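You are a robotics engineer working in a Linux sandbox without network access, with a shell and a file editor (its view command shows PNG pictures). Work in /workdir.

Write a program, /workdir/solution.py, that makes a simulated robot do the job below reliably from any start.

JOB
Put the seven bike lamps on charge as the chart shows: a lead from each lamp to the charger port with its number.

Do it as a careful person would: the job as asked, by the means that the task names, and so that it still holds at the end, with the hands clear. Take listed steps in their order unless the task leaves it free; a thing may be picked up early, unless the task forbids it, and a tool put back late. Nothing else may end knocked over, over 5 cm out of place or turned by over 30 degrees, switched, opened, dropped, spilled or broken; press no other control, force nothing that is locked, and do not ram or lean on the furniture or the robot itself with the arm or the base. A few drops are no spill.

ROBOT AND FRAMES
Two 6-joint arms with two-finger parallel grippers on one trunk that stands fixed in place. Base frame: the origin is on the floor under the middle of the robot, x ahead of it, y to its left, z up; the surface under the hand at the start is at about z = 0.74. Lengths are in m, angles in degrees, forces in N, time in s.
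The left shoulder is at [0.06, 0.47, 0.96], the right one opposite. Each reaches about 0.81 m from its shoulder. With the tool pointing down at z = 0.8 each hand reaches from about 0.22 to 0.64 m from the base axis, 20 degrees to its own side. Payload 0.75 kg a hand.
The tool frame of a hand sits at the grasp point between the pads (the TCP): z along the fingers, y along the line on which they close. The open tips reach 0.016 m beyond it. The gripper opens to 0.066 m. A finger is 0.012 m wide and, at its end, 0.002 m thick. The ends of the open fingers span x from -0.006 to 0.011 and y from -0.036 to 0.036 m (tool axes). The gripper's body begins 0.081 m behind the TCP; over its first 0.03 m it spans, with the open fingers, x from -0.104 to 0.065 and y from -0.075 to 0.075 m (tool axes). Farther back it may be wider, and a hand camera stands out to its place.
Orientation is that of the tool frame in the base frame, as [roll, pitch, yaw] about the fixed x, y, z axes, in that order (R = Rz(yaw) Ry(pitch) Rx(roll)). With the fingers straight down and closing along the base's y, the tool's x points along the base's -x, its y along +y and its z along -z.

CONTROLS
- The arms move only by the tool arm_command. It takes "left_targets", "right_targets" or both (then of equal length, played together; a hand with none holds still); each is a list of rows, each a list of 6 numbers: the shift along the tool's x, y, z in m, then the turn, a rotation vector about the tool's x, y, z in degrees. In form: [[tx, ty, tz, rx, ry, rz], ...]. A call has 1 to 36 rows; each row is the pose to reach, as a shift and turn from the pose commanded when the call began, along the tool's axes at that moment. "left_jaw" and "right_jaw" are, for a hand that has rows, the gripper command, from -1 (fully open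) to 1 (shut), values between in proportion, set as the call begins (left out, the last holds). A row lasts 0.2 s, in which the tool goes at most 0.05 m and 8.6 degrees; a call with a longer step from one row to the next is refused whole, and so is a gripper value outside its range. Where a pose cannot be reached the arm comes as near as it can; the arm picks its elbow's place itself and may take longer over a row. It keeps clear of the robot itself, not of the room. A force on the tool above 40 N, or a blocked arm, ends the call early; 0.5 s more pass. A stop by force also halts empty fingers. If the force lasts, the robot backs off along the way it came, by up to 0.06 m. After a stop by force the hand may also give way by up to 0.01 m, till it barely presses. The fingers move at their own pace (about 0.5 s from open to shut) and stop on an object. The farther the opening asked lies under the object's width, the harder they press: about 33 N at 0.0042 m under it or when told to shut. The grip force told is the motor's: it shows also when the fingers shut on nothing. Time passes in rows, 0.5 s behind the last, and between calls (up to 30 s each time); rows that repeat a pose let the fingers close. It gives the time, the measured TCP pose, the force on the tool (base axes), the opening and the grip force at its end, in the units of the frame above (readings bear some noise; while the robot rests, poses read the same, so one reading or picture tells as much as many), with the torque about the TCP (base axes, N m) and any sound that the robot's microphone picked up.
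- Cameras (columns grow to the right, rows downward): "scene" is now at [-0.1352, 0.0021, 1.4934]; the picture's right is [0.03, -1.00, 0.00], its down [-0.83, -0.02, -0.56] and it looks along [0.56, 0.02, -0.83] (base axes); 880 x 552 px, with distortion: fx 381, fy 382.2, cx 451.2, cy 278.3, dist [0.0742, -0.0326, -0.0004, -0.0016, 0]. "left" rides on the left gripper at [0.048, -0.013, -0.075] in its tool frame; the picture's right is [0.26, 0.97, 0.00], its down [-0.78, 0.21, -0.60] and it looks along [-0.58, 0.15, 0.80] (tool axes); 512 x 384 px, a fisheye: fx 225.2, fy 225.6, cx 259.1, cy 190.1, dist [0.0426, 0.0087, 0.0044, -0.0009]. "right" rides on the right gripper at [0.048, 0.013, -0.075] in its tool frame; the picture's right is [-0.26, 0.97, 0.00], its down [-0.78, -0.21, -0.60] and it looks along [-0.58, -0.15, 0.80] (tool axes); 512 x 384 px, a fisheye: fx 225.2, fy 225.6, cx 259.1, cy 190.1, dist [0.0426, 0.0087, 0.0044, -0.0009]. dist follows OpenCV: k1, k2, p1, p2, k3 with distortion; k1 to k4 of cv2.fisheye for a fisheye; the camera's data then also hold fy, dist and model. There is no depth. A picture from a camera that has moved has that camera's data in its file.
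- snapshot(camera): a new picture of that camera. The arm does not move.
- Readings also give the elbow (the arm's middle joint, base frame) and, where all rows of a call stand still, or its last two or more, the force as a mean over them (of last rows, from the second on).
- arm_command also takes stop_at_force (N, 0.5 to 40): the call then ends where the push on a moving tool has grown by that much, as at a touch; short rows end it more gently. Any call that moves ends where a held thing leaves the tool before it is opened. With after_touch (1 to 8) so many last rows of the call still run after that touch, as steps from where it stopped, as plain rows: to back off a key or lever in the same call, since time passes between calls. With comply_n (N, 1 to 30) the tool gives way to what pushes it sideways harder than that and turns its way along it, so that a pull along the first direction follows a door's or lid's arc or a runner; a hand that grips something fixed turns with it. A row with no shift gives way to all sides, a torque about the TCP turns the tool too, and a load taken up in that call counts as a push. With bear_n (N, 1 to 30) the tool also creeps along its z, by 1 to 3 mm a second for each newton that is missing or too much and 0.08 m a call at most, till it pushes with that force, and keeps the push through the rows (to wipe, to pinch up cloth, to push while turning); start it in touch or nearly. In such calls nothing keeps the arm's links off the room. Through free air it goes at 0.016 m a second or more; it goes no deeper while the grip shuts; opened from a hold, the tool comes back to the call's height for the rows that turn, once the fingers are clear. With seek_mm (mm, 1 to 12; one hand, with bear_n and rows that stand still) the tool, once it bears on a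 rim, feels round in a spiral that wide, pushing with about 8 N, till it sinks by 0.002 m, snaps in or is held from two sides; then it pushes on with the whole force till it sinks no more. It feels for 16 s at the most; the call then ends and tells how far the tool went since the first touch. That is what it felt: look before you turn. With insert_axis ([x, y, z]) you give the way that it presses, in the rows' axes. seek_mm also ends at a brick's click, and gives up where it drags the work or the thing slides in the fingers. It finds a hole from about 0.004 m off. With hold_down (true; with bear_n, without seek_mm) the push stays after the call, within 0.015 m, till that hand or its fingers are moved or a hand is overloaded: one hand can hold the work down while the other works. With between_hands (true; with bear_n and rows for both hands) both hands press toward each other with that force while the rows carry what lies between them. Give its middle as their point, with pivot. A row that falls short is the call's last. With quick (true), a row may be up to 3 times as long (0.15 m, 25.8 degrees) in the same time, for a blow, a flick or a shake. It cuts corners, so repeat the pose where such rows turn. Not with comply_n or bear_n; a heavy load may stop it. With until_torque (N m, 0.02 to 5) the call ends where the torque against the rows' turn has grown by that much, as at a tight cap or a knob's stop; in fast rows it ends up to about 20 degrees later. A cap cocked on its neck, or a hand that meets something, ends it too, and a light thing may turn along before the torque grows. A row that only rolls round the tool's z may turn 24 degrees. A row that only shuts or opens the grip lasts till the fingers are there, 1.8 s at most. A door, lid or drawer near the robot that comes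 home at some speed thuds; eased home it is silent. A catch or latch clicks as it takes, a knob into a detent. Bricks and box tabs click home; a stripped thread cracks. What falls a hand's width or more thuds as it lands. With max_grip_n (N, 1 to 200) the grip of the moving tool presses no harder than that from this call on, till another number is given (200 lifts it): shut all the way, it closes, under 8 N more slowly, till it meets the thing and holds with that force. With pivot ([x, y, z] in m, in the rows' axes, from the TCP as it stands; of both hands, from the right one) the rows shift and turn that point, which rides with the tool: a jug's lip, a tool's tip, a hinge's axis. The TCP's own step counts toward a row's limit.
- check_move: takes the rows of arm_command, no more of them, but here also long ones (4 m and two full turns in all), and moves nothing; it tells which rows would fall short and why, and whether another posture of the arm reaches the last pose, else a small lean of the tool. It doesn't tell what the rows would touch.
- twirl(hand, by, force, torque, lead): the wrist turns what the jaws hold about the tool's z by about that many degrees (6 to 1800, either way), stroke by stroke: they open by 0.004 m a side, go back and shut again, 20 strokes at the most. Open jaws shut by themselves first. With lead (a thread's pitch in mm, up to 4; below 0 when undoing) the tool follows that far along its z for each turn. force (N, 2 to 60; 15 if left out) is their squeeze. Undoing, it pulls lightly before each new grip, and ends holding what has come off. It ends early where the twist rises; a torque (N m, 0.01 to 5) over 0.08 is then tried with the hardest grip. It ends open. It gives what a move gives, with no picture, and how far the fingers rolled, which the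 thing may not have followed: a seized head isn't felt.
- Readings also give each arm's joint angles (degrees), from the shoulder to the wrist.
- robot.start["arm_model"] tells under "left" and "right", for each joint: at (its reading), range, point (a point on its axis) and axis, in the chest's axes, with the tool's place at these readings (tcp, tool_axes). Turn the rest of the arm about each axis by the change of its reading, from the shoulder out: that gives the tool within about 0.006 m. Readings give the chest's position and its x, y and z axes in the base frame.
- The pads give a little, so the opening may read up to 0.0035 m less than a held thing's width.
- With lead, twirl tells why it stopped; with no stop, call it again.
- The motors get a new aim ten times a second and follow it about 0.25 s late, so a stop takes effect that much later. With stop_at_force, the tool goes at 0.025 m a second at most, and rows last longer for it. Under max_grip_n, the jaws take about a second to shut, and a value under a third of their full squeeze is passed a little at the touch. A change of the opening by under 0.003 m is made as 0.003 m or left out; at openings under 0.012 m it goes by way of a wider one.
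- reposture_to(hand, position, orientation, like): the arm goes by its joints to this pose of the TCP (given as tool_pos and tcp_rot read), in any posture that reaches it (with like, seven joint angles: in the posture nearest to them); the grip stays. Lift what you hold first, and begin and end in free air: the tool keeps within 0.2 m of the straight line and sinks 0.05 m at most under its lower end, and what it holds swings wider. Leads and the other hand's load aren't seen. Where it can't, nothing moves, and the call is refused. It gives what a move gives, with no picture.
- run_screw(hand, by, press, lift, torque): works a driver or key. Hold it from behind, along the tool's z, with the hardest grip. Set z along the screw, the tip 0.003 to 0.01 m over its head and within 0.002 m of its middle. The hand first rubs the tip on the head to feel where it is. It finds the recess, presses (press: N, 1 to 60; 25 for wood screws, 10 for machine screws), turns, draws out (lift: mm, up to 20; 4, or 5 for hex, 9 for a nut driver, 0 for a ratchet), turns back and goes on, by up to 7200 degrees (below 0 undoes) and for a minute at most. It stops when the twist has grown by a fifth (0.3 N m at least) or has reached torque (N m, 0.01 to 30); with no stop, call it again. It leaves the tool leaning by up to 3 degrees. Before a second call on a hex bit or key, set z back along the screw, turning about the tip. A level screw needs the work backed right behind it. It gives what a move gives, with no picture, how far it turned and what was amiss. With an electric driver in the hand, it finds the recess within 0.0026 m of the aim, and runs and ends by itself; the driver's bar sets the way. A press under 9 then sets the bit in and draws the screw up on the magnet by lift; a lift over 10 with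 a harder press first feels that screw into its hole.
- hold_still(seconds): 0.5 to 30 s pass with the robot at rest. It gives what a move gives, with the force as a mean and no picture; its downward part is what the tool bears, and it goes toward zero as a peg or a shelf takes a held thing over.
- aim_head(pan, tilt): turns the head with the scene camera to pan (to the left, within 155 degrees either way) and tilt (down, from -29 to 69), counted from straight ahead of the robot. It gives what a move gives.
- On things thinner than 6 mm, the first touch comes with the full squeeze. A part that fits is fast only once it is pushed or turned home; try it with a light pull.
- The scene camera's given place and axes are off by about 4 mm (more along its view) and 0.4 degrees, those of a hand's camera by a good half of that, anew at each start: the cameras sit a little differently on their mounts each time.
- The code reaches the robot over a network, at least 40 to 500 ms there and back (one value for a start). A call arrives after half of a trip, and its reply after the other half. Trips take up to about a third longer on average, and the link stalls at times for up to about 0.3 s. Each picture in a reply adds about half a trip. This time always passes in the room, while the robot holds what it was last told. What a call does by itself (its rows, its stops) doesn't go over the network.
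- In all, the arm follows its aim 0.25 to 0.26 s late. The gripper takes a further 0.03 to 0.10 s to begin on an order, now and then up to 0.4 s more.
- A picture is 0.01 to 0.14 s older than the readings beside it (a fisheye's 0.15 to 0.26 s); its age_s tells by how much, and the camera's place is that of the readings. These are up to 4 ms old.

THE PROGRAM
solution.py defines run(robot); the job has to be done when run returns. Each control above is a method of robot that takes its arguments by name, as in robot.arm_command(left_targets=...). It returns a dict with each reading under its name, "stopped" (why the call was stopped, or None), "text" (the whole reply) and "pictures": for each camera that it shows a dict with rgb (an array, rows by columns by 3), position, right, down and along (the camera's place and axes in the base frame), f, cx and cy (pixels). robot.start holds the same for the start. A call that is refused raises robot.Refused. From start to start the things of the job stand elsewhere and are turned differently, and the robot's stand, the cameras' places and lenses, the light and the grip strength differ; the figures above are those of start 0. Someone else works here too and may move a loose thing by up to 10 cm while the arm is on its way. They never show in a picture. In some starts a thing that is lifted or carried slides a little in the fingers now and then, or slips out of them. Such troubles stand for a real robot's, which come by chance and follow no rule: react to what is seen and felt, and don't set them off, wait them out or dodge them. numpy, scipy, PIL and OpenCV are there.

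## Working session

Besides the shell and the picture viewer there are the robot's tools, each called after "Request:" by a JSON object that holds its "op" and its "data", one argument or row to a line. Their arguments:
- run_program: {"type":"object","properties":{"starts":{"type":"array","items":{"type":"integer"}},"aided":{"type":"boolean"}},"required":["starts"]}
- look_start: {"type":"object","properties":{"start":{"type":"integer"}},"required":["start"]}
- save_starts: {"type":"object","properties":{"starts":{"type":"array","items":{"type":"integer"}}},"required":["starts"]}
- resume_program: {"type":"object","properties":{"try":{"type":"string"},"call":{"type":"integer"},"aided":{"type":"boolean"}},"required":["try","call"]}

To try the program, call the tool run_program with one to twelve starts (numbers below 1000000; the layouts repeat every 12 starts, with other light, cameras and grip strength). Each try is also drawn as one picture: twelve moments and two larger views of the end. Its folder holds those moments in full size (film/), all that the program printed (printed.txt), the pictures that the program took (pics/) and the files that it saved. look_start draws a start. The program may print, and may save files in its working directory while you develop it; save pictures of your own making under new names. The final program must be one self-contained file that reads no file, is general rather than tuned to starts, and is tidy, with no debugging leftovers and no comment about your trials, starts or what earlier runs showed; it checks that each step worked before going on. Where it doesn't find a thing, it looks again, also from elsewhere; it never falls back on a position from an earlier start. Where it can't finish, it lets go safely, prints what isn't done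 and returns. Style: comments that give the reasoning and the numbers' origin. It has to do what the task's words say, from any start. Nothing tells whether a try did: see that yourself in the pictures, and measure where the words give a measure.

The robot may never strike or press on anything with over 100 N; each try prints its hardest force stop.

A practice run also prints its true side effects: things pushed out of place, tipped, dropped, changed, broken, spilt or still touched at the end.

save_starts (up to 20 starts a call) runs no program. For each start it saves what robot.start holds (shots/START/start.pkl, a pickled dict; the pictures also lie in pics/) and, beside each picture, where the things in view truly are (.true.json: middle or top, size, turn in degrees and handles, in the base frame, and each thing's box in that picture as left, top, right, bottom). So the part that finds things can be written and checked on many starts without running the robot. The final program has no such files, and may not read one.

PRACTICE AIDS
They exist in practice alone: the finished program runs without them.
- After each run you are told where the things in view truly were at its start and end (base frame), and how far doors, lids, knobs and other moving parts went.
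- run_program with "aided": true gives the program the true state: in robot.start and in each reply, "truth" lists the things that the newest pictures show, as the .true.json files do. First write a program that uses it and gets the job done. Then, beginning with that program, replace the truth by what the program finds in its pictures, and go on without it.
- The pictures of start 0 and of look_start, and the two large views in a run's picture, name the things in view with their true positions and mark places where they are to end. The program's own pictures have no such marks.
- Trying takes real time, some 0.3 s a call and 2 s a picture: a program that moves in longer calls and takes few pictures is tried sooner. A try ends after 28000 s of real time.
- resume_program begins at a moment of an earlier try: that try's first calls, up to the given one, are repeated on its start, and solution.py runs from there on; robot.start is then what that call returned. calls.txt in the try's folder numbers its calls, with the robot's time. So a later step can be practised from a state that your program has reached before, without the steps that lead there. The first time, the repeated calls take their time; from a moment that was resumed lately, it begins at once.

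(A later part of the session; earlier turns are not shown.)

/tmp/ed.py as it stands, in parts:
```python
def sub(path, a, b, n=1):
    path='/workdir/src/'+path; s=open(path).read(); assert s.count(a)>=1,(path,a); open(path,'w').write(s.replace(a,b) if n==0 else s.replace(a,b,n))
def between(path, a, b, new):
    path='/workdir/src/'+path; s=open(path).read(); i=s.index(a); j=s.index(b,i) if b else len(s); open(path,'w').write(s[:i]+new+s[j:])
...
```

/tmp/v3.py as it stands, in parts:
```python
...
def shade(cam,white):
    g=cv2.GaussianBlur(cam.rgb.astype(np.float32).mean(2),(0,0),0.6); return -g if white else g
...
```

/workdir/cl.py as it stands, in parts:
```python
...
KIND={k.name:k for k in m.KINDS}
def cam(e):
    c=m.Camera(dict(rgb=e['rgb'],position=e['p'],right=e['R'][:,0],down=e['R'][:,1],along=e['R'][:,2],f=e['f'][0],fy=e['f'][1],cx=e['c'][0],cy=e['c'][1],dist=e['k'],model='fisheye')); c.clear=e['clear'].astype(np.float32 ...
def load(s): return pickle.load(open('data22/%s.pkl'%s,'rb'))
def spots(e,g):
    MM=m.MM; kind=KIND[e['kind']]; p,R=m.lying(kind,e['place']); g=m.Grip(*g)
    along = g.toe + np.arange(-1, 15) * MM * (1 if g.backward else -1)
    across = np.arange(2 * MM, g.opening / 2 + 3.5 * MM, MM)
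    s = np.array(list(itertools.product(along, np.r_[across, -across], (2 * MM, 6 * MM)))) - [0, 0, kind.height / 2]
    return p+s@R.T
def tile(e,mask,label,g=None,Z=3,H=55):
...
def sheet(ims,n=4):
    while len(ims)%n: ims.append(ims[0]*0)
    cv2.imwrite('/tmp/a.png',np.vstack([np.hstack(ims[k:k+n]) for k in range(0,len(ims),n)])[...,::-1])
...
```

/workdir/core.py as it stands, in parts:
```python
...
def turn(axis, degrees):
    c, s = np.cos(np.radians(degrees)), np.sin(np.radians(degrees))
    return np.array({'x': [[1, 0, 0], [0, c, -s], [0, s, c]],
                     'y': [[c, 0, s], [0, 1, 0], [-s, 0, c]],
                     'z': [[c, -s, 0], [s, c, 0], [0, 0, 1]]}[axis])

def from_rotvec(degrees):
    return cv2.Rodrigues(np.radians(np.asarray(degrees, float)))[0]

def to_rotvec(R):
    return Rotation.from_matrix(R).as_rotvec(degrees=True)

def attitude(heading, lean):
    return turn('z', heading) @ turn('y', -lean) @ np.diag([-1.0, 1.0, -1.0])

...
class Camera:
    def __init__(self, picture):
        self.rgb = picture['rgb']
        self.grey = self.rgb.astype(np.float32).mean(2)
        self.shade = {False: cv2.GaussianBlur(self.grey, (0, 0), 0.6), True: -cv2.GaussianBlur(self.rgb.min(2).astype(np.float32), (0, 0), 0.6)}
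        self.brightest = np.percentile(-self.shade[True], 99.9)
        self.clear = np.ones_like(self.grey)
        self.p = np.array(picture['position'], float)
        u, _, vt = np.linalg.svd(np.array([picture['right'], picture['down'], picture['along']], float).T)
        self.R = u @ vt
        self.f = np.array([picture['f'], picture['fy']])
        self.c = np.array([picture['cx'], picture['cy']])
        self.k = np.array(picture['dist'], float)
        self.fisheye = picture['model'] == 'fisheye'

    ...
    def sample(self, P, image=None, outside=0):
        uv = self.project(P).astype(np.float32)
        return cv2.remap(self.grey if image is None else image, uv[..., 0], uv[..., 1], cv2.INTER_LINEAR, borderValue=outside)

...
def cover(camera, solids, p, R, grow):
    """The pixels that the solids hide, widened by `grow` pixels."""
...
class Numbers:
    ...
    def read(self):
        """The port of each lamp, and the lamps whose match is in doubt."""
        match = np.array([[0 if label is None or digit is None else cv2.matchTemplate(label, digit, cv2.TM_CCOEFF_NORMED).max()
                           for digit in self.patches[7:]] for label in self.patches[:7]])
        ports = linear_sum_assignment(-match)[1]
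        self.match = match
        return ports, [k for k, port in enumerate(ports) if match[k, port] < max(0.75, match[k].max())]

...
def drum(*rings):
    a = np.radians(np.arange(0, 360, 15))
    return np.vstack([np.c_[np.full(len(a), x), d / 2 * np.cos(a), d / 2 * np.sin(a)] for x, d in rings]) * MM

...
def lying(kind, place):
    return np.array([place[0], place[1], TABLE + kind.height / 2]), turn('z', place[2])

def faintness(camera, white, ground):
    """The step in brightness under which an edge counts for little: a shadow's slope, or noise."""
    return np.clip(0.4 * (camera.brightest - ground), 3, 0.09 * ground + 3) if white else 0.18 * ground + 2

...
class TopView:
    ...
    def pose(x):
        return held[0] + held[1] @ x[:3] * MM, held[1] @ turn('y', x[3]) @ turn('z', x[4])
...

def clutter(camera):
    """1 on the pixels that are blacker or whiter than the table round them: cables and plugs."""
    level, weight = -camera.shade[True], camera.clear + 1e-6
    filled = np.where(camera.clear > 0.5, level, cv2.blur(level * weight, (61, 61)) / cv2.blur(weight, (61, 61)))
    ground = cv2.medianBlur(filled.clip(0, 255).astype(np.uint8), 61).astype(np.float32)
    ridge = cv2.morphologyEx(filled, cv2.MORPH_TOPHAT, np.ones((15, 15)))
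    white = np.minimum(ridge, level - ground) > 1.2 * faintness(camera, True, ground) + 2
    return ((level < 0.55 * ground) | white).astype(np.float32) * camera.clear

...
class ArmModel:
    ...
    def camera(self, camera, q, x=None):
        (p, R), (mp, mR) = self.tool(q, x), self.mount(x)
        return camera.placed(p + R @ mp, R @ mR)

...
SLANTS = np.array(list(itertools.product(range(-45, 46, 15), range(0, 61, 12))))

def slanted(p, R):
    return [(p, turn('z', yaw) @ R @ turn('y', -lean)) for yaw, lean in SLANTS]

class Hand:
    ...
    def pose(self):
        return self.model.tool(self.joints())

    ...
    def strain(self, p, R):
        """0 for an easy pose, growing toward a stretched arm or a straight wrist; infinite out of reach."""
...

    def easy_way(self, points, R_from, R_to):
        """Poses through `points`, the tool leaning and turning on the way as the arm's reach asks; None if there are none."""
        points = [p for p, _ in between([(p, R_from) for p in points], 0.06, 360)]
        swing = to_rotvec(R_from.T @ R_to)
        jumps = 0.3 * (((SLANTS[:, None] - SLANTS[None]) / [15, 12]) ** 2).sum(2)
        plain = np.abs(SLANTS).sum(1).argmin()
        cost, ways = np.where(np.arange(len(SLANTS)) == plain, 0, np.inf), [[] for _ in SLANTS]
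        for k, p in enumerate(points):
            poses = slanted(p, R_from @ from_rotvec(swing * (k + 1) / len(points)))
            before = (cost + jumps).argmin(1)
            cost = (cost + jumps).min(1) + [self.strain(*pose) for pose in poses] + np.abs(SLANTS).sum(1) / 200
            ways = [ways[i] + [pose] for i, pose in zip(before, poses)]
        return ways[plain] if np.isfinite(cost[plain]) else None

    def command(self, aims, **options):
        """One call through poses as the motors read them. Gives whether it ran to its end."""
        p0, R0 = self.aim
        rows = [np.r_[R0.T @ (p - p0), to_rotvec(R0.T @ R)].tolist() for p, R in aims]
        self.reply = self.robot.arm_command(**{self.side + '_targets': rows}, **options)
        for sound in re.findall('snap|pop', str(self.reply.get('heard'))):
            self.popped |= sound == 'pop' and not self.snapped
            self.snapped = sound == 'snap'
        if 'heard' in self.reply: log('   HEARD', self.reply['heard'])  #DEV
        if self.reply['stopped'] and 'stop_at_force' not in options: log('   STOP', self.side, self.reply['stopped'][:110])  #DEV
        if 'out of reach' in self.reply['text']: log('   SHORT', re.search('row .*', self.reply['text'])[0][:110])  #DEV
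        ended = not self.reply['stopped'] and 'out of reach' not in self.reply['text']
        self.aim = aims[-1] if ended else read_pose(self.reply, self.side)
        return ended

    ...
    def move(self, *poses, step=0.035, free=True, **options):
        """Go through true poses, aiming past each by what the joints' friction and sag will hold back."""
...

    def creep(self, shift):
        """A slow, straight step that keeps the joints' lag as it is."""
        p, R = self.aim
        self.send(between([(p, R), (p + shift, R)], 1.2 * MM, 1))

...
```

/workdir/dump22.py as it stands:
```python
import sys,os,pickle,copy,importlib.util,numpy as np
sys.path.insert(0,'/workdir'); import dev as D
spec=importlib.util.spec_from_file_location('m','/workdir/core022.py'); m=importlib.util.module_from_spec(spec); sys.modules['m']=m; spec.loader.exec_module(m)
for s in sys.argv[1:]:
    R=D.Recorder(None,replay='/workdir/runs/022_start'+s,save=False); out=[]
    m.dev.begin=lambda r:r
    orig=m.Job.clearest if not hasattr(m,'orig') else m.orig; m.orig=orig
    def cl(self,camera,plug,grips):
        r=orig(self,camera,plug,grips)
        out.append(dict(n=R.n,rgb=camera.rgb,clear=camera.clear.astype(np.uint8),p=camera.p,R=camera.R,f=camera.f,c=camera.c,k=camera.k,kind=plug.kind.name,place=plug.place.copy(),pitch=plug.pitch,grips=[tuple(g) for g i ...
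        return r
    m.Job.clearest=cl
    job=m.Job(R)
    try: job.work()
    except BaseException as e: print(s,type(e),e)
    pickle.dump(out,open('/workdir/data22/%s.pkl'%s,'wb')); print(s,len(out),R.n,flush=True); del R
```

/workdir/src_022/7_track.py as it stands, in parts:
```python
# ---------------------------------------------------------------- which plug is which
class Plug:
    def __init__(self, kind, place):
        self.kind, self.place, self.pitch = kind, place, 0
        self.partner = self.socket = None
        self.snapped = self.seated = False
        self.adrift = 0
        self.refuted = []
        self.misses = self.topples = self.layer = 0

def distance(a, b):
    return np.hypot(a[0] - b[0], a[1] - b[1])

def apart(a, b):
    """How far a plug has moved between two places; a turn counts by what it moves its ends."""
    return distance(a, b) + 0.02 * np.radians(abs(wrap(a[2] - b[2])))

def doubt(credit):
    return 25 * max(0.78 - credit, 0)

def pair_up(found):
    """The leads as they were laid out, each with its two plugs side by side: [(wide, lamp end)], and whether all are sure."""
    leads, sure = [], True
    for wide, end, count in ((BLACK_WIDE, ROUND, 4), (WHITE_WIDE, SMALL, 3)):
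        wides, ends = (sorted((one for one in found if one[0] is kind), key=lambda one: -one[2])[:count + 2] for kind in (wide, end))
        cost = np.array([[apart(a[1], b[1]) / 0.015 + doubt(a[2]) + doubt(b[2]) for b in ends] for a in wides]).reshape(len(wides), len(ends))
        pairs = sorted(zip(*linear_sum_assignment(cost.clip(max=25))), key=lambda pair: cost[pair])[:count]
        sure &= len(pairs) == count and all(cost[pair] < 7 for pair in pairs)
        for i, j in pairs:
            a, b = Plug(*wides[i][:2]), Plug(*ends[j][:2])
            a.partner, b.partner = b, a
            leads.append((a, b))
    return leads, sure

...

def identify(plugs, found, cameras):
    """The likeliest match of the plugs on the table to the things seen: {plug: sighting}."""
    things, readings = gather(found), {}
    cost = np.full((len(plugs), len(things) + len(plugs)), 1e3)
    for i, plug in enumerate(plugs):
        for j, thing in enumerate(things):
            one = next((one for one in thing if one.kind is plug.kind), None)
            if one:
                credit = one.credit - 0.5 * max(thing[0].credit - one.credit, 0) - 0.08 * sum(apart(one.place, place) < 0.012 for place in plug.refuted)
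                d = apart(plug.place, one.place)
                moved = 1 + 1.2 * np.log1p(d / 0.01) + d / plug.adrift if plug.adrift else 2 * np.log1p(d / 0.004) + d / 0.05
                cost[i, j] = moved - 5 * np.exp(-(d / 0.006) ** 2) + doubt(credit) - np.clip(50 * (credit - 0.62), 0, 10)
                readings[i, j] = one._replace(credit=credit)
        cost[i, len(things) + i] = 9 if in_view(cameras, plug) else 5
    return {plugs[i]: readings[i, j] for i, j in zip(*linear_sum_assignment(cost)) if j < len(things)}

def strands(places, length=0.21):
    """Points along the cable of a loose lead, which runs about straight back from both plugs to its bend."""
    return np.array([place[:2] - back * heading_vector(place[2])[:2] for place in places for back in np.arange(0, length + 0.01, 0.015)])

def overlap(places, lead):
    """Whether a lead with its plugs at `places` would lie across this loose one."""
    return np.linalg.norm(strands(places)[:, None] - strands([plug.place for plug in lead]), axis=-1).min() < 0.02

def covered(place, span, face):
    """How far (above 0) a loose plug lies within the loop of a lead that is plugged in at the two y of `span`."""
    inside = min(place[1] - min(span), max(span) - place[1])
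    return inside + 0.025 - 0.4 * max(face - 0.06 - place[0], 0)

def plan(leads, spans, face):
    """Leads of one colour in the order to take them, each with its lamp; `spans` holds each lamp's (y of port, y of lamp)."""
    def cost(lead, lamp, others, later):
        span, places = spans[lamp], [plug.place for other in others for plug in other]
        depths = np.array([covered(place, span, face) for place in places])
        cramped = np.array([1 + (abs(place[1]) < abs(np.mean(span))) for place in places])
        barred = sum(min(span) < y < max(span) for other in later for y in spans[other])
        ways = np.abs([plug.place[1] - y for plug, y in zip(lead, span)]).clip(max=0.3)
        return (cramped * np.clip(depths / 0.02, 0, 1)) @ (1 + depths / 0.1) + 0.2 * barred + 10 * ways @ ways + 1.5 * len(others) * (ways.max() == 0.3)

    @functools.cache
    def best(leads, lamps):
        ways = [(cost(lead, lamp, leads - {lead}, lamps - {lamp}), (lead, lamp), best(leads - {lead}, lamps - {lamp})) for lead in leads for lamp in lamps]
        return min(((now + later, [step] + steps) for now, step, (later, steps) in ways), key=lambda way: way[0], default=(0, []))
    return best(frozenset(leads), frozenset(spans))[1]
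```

View /tmp/a.png

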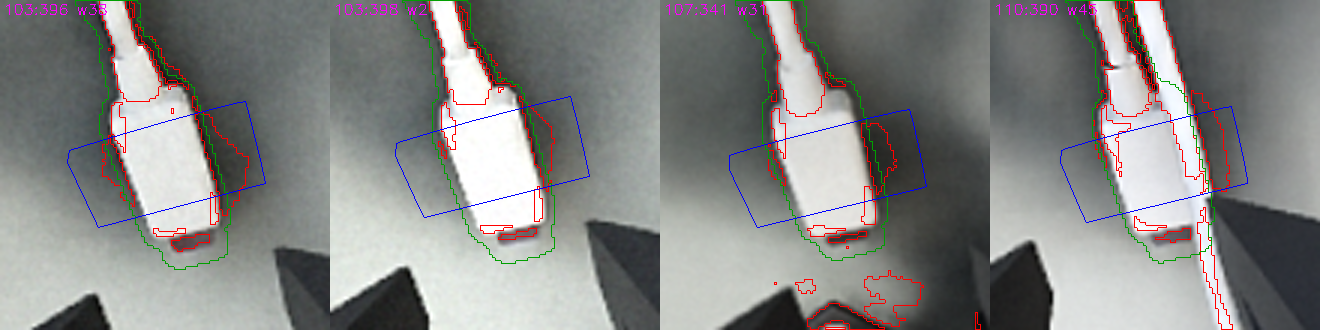

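```bash
cd /workdir && cat /tmp/d1.txt /tmp/d2.txt | grep -v Put; cat > /tmp/c2.py <<'E'
from cl import *
from core import faintness
def clutter2(camera,a=0.36,b=0.6):
    level, weight = -camera.shade[True], camera.clear + 1e-6
    filled = np.where(camera.clear > 0.5, level, cv2.blur(level * weight, (61, 61)) / cv2.blur(weight, (61, 61)))
    ground = cv2.medianBlur(filled.clip(0, 255).astype(np.uint8), 61).astype(np.float32)
    ridge = cv2.morphologyEx(filled, cv2.MORPH_TOPHAT, np.ones((15, 15)))
    white = np.minimum(ridge, level - ground) > 1.2 * faintness(camera, True, ground) + 2
    banks = cv2.morphologyEx(filled, cv2.MORPH_CLOSE, np.ones((15, 15)))
    black = (level < a * ground) | (level < b * np.minimum(banks, ground))
    return (black | white).astype(np.float32) * camera.clear
def way(e,mask,g):
    c=cam(e); kind=KIND[e['kind']]; p,R=m.lying(kind,e['place'])
    o=mask*(1-m.cover(c,kind.solids+[kind.nose,m.drum((-29,5),(-42,9))],p,R,3))
    return c.sample(spots(e,g)[None],o).sum()/2
if __name__=='__main__':
    rows=[]
    for f in sorted(glob.glob('data22/*.pkl')):
        s=f[7:10]
        for e in load(s):
            c=cam(e); m1,m2=m.clutter(c),clutter2(c); g=e['grips'][0]
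            a,b=way(e,m1,g),way(e,m2,g)
            if max(a,b)>8: rows.append((b,a,s,e['n'],tile(e,m2,'%s:%d %.0f>%.0f'%(s,e['n'],a,b),g,Z=2,H=48)))
    rows.sort(key=lambda r:r[0]); print(len(rows)); pickle.dump(rows,open('/tmp/rows.pkl','wb'))
    sheet([r[4] for r in rows[:48]],8)
E
PYTHONPATH=/workdir python /tmp/c2.py
```

```text
107 25 495
REPLAY MISMATCH 153 snapshot arm_command
105 <class 'dev.Stop'> 
105 5 152
110 24 521
102 25 600
103 40 835
112 <class 'KeyError'> 'right'
112 49 785Traceback (most recent call last):
  File "/tmp/c2.py", line 1, in <module>
    from cl import *
  File "/workdir/cl.py", line 1, in <module>
    import pickle,sys,cv2,numpy as np,itertools,glob
ModuleNotFoundError: No module named 'cv2'
```

View /tmp/a.png

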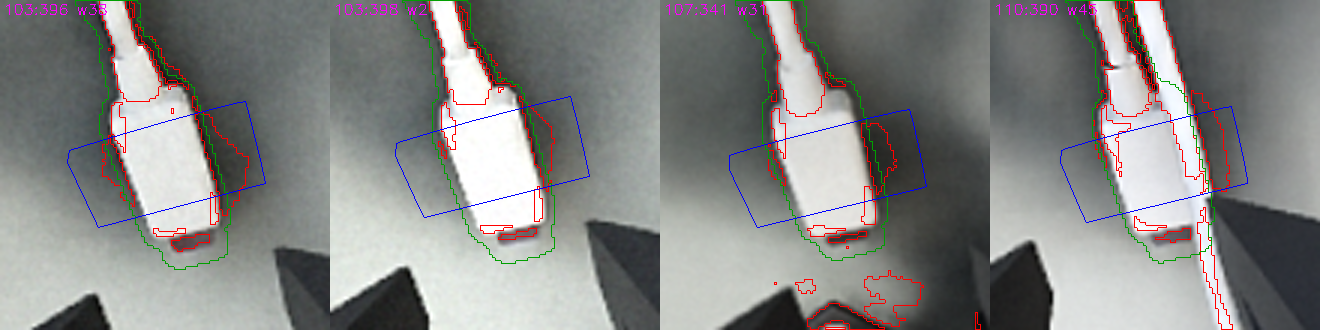

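```bash
cd /workdir && echo $PYTHONPATH; cp /tmp/c2.py c2.py; python c2.py; cat /tmp/d1.txt /tmp/d2.txt | grep -v Put | tail -8
```

```text
54
REPLAY MISMATCH 153 snapshot arm_command
105 <class 'dev.Stop'> 
105 5 152
110 24 521
102 25 600
103 40 835
112 <class 'KeyError'> 'right'
112 49 785
```

View /tmp/a.png

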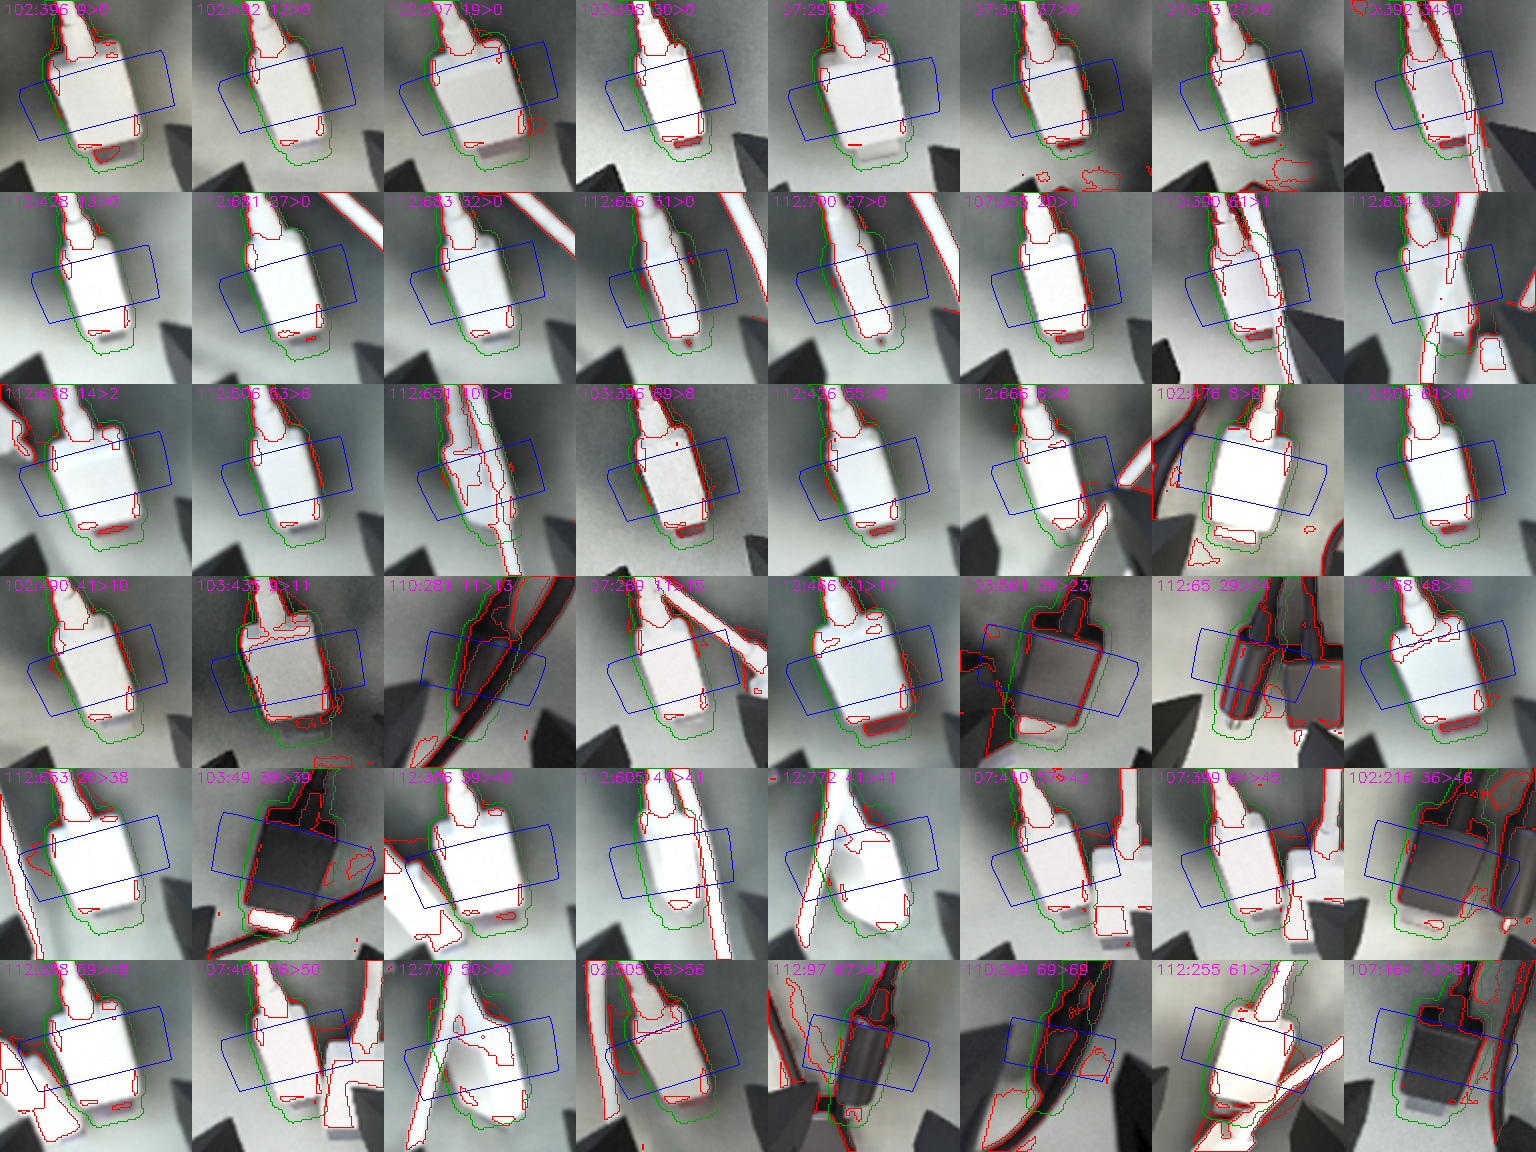

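```bash
cd /workdir && cat /tmp/d1.txt /tmp/d2.txt | grep -v Put | tail -8; ps aux | grep dump22 | head -3; cat > c3.py <<'E'
from cl import *
from c2 import way
def clutter3(camera,a=3.0,b=0.015):
    level=-camera.shade[True]
    fine,broad=(np.hypot(*np.gradient(cv2.GaussianBlur(level,(0,0),s))) for s in (0.7,2.5))
    edges=(fine-broad>a+b*level)*cv2.erode(camera.clear,np.ones((5,5)))
    return edges.astype(np.float32)
def way3(e,mask,g):
    c=cam(e); kind=KIND[e['kind']]; p,R=m.lying(kind,e['place'])
    o=mask*(1-m.cover(c,kind.solids+[kind.nose,m.drum((-29,5),(-42,9))],p,R,3))
    o=cv2.morphologyEx(o,cv2.MORPH_CLOSE,np.ones((7,7)))
    return c.sample(spots(e,g)[None],o).sum()/2,o
if __name__=='__main__':
    rows=[]
    for f in sorted(glob.glob('data22/*.pkl')):
        s=f[7:10]
        for e in load(s):
            c=cam(e); m1,m2=m.clutter(c),clutter3(c); g=e['grips'][0]
            a,(b,o)=way(e,m1,g),way3(e,m2,g)
            if max(a,b)>5: rows.append((b,a,s,e['n'],tile(e,o,'%s:%d %.0f>%.0f'%(s,e['n'],a,b),g,Z=2,H=48)))
    rows.sort(key=lambda r:r[0]); print(len(rows),[int(r[0]) for r in rows]); pickle.dump(rows,open('/tmp/rows.pkl','wb'))
    rows=[r for r in rows if r[0]>0.9 or r[1]>45]
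    sheet([r[4] for r in rows[:48]],8)
E
python c3.py
```

```text
105 <class 'dev.Stop'> 
105 5 152
110 24 521
102 25 600
109 35 720
103 40 835
112 <class 'KeyError'> 'right'
112 49 785
agent     8644  0.0  0.0   4320  2652 ?        S    15:52   0:00 grep dump22
75 [0, 0, 0, 0, 0, 0, 0, 0, 0, 0, 0, 0, 0, 0, 0, 0, 0, 0, 0, 0, 0, 0, 0, 0, 0, 0, 0, 0, 0, 0, 0, 0, 0, 0, 1, 1, 6, 7, 8, 9, 10, 10, 10, 11, 13, 14, 17, 17, 18, 18, 18, 19, 23, 24, 26, 27, 27, 27, 27, 29, 30, 36, 38, 43, 44, 45, 53, 53, 67, 72, 77, 78, 82, 85, 165]
```

View /tmp/a.png

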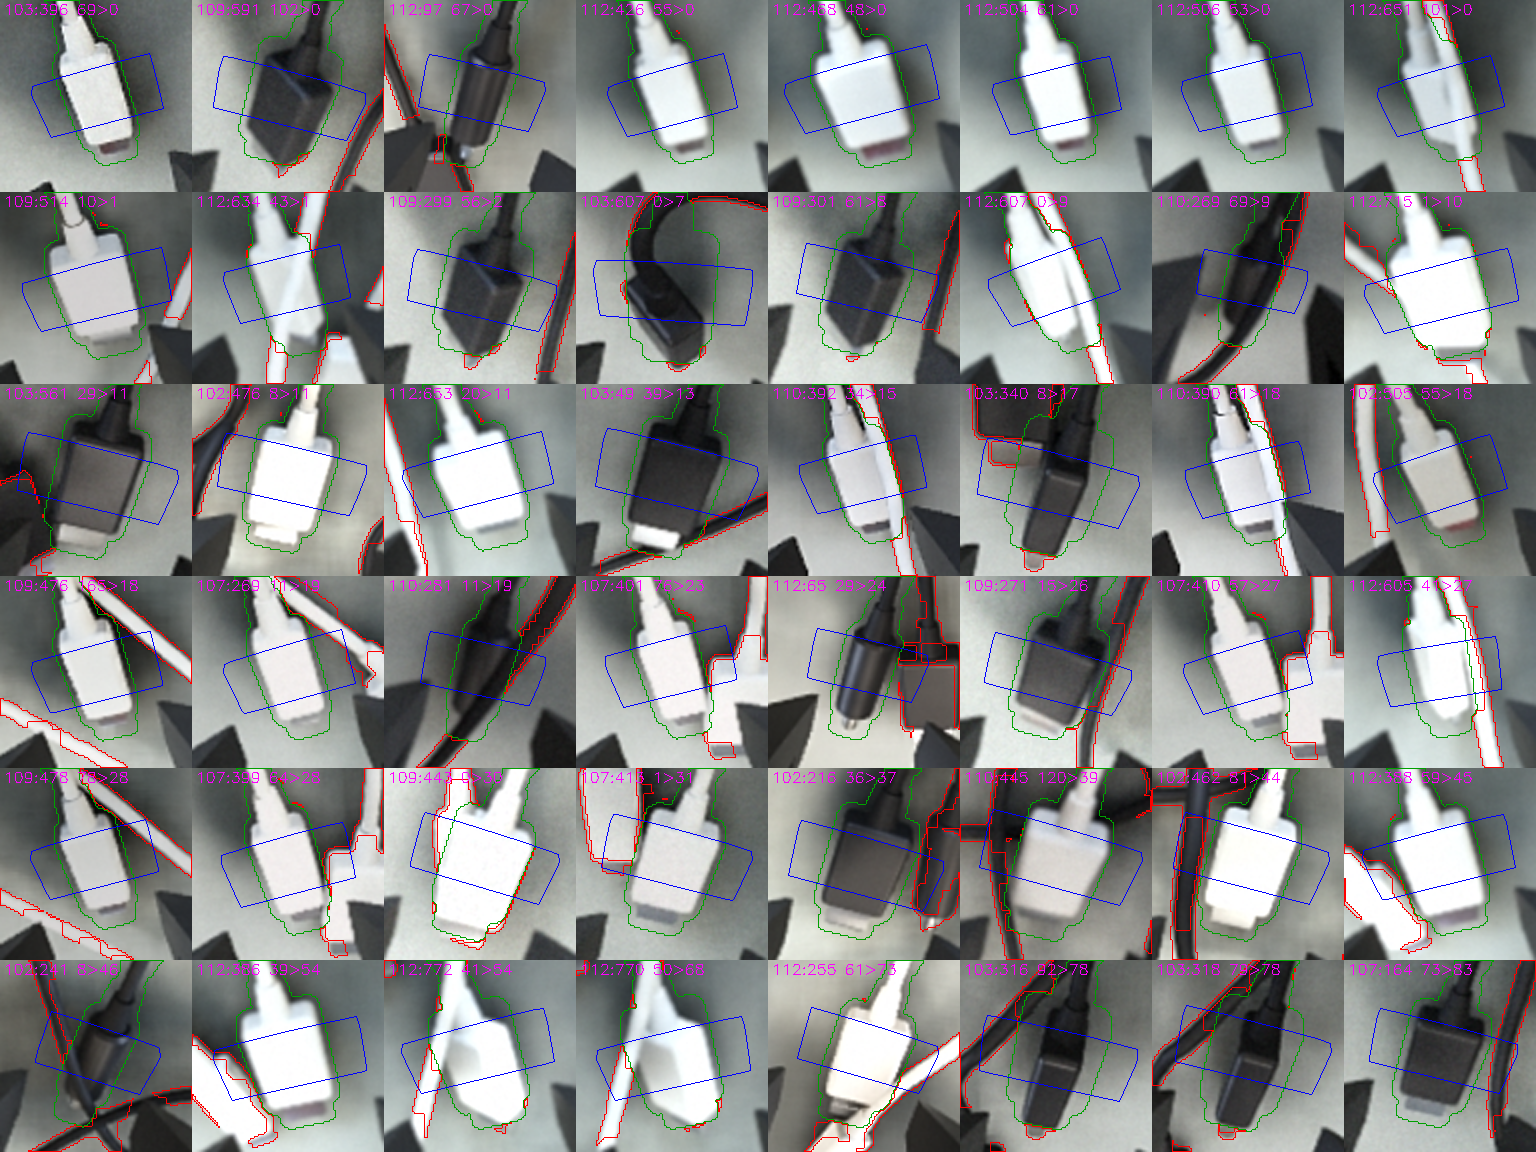

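```bash
cd /workdir
cat ed.py; cat > /tmp/e.py <<'E'
from ed import *
# ---- clutter
s=open(P).read(); i=s.index('def clutter(camera):')
open(P,'w').write(s[:i]+'''def clutter(camera, own=0):
    """1 on the pixels of cables and plugs, but for those in the mask `own`. They have sharp edges, which shadows lack."""
    level = -camera.shade[True]
    fine, broad = (np.hypot(*np.gradient(cv2.GaussianBlur(level, (0, 0), blur))) for blur in (0.7, 2.5))
    edges = (fine - broad > 3 + 0.015 * level) * cv2.erode(camera.clear, np.ones((5, 5))) * (1 - own)
    return cv2.morphologyEx(edges.astype(np.float32), cv2.MORPH_CLOSE, np.ones((7, 7)))

''')
# ---- hand
sub(H,'''def slanted(p, R):
    return [(p, turn('z', yaw) @ R @ turn('y', -lean)) for yaw, lean in SLANTS]
''','''def slanted(point, R, tail):
    """The poses, turned and leant away from the attitude `R`, that have the tool's point `tail` at `point`."""
    return [(point - turned @ tail, turned) for turned in (turn('z', yaw) @ R @ turn('y', -lean) for yaw, lean in SLANTS)]
''')
between(H,'    def easy_way(','    def command(','''    def easy_way(self, legs, R_to, tail):
        """For each leg the poses that take the tool's point `tail` through its points, the tool leaning and turning on the way
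        as the arm's reach asks and ending in the attitude `R_to`; None if there are none."""
        p, R = self.pose()
        points, ends = [p + R @ tail], [0]
        for leg in legs:
            points += [point for point, _ in between([(point, R) for point in points[-1:] + leg], 0.06, 360)]
            ends.append(len(points) - 1)
        swing = to_rotvec(R.T @ R_to)
        jumps = 0.3 * (((SLANTS[:, None] - SLANTS[None]) / [15, 12]) ** 2).sum(2)
        plain = np.abs(SLANTS).sum(1).argmin()
        cost, ways = np.where(np.arange(len(SLANTS)) == plain, 0, np.inf), [[] for _ in SLANTS]
        for k in range(1, len(points)):
            poses = slanted(points[k], R @ from_rotvec(swing * k / ends[-1]), tail)
            before = (cost + jumps).argmin(1)
            cost = (cost + jumps).min(1) + [self.strain(*pose) for pose in poses] + np.abs(SLANTS).sum(1) / 200
            ways = [ways[i] + [pose] for i, pose in zip(before, poses)]
        return [ways[plain][first:last] for first, last in zip(ends, ends[1:])] if np.isfinite(cost[plain]) else None

''')
sub(H,"self.popped |= sound == 'pop' and not self.snapped","self.popped |= sound == 'pop'")
sub(H,'    def creep(self, shift):','''    def glide(self, poses):
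        """Go through `poses` in one call without setting a hanging plug swinging. On its lead it swings once in 1.2 s, or 6 rows,
        and a running mean over just that time cancels the swing; it is taken twice, as the time is not known exactly."""
        fine = np.array([np.r_[p, R.ravel()] for p, R in (self.pose(), *between([self.pose(), *poses], 0.003, 0.6))])
        rows = fine[np.linspace(0, len(fine) - 1, min(len(fine) // 10 + 2, 26)).round().astype(int)]
        for _ in range(2):
            rows = np.lib.stride_tricks.sliding_window_view(np.pad(rows, ((5, 5), (0, 0)), 'edge'), 6, axis=0).mean(2)
        return self.move(*((row[:3], nearest_rotation(row[3:].reshape(3, 3))) for row in rows[1:]), step=0.045)

    def creep(self, shift):''')
sub(G,'def attitude(heading, lean):','''def nearest_rotation(matrix):
    u, _, vt = np.linalg.svd(matrix)
    return u @ vt

def attitude(heading, lean):''')
sub(G,'''        u, _, vt = np.linalg.svd(np.array([picture['right'], picture['down'], picture['along']], float).T)
        self.R = u @ vt
''','''        self.R = nearest_rotation(np.array([picture['right'], picture['down'], picture['along']], float).T)
''')
# ---- tracking
between(T,'class Plug:','def distance(','''class Plug:
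    def __init__(self, kind, place):
        self.kind, self.place, self.pitch = kind, place, 0
        self.lead = self.partner = self.socket = None
        self.snapped = self.seated = False
        self.adrift = self.misses = self.topples = 0

class Lead:
    def __init__(self, wide, end):
        self.plugs, self.white = (wide, end), wide.kind.white
        wide.lead, wide.partner, end.lead, end.partner = self, end, self, wide
        self.layer = self.setbacks = self.restarts = 0

    def places(self):
        return [plug.place for plug in self.plugs]

    def ends_in(self):
        return sum(plug.seated for plug in self.plugs)

''')
sub(T,"side by side: [(wide, lamp end)], and whether","side by side, and whether")
between(T,'        for i, j in pairs:','    return leads, sure','''        leads += [Lead(Plug(*wides[i][:2]), Plug(*ends[j][:2])) for i, j in pairs]
''')
sub(T,'def identify(plugs, found, cameras):','def identify(plugs, found, cameras, refuted):')
between(T,'                credit = one.credit - 0.5','                readings[i, j]','''                strikes = sum(kind is plug.kind and apart(one.place, place) < 0.012 for kind, place in refuted)
                credit = one.credit - 0.5 * max(thing[0].credit - one.credit, 0) - 0.11 * strikes
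                d = apart(plug.place, one.place)
                moved = 1 + 1.2 * np.log1p(d / 0.01) + d / plug.adrift if plug.adrift else 2 * np.log1p(d / 0.004) + d / 0.05
                cost[i, j] = moved - (0 if strikes else 10 * np.exp(-(d / 0.006) ** 2)) + doubt(credit) - np.clip(50 * (credit - 0.62), 0, 10)
''')
sub(T,"strands([plug.place for plug in lead]), axis","strands(lead.places()), axis")
between(T,'def plan(leads','    @functools.cache','''def snags(places, span, white, face):
    """For each end of a loose lead, the risk to its other plug if this end goes in first; `span` holds the y of their sockets.
    The cable may come to lie on that plug, or drag it off. And where the one passes the other a loop forms, which rolls
    a flat plug on its edge once it is drawn tight; a white lead would even have to be crossed back again."""
    risks = []
    for first, side in ((0, 1), (1, -1)):
        (_, y_first, _), (x, y, _) = places[first], places[1 - first]
        cable = y_first + (span[first] - y_first) * np.clip((x - face + 0.27) / 0.2, 0, 1)
        loop = 20 if white else first * (0.5 + max(distance((x, y), (face - 0.038, span[first])) - 0.16, 0) / 0.012)
        risks.append(max(0.06 - abs(cable - y), 0) / 0.02 + max(abs(span[first] - y) - 0.26, 0) / 0.05 + loop * (side * (span[first] - y) < 0))
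    return risks

def plan(leads, spans, face):
    """Leads of one colour in the order to take them, each with its lamp; `spans` holds each lamp's (y of port, y of lamp)."""
    def cost(lead, lamp, others, later):
        span, places = spans[lamp], [place for other in others for place in other.places()]
        depths = np.array([covered(place, span, face) for place in places])
        cramped = np.array([1 + (abs(place[1]) < abs(np.mean(span))) for place in places])
        barred = sum(min(span) < y < max(span) for other in later for y in spans[other])
        ways = np.abs([place[1] - y for place, y in zip(lead.places(), span)]).clip(max=0.3)
        return (cramped * np.clip(depths / 0.02, 0, 1)) @ (1 + depths / 0.1) + 0.2 * barred + 10 * ways @ ways \\
            + 1.5 * len(others) * (ways.max() == 0.3) + 0.25 * min(3, *snags(lead.places(), span, lead.white, face))

''')
E
python /tmp/e.py; cat src/7_track.py | sed -n 1,40p
```

```text
def sub(path, a, b, n=1):
    path='/workdir/src/'+path; s=open(path).read(); assert s.count(a)>=1,(path,a); open(path,'w').write(s.replace(a,b) if n==0 else s.replace(a,b,n))
def between(path, a, b, new):
    path='/workdir/src/'+path; s=open(path).read(); i=s.index(a); j=s.index(b,i) if b else len(s); open(path,'w').write(s[:i]+new+s[j:])
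G,O,S,P,M,H,T,J='1_geometry.py','2_outlines.py','3_station.py','4_plugs.py','5_model.py','6_hand.py','7_track.py','8_job.py'
# ---------------------------------------------------------------- which plug is which
class Plug:
    def __init__(self, kind, place):
        self.kind, self.place, self.pitch = kind, place, 0
        self.partner = self.socket = None
        self.snapped = self.seated = False
        self.adrift = 0
        self.refuted = []
        self.misses = self.topples = self.layer = 0

def distance(a, b):
    return np.hypot(a[0] - b[0], a[1] - b[1])

def apart(a, b):
    """How far a plug has moved between two places; a turn counts by what it moves its ends."""
    return distance(a, b) + 0.02 * np.radians(abs(wrap(a[2] - b[2])))

def doubt(credit):
    return 25 * max(0.78 - credit, 0)

def pair_up(found):
    """The leads as they were laid out, each with its two plugs side by side: [(wide, lamp end)], and whether all are sure."""
    leads, sure = [], True
    for wide, end, count in ((BLACK_WIDE, ROUND, 4), (WHITE_WIDE, SMALL, 3)):
        wides, ends = (sorted((one for one in found if one[0] is kind), key=lambda one: -one[2])[:count + 2] for kind in (wide, end))
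        cost = np.array([[apart(a[1], b[1]) / 0.015 + doubt(a[2]) + doubt(b[2]) for b in ends] for a in wides]).reshape(len(wides), len(ends))
        pairs = sorted(zip(*linear_sum_assignment(cost.clip(max=25))), key=lambda pair: cost[pair])[:count]
        sure &= len(pairs) == count and all(cost[pair] < 7 for pair in pairs)
        for i, j in pairs:
            a, b = Plug(*wides[i][:2]), Plug(*ends[j][:2])
            a.partner, b.partner = b, a
            leads.append((a, b))
    return leads, sure

def in_view(cameras, plug):
    p, R = lying(plug.kind, plug.place)
    ends = p + np.outer([-0.03, 0, 0.025], R[:, 0])
    return any(np.linalg.norm((p - camera.p)[:2]) < 0.8 * (camera.p[2] - TABLE) and camera.sample(ends[None], camera.clear).min() > 0.5 for camera in cameras)

def identify(plugs, found, cameras):Traceback (most recent call last):
  File "/tmp/e.py", line 3, in <module>
    s=open(P).read(); i=s.index('def clutter(camera):')
      ~~~~^^^
FileNotFoundError: [Errno 2] No such file or directory: '4_plugs.py'
```

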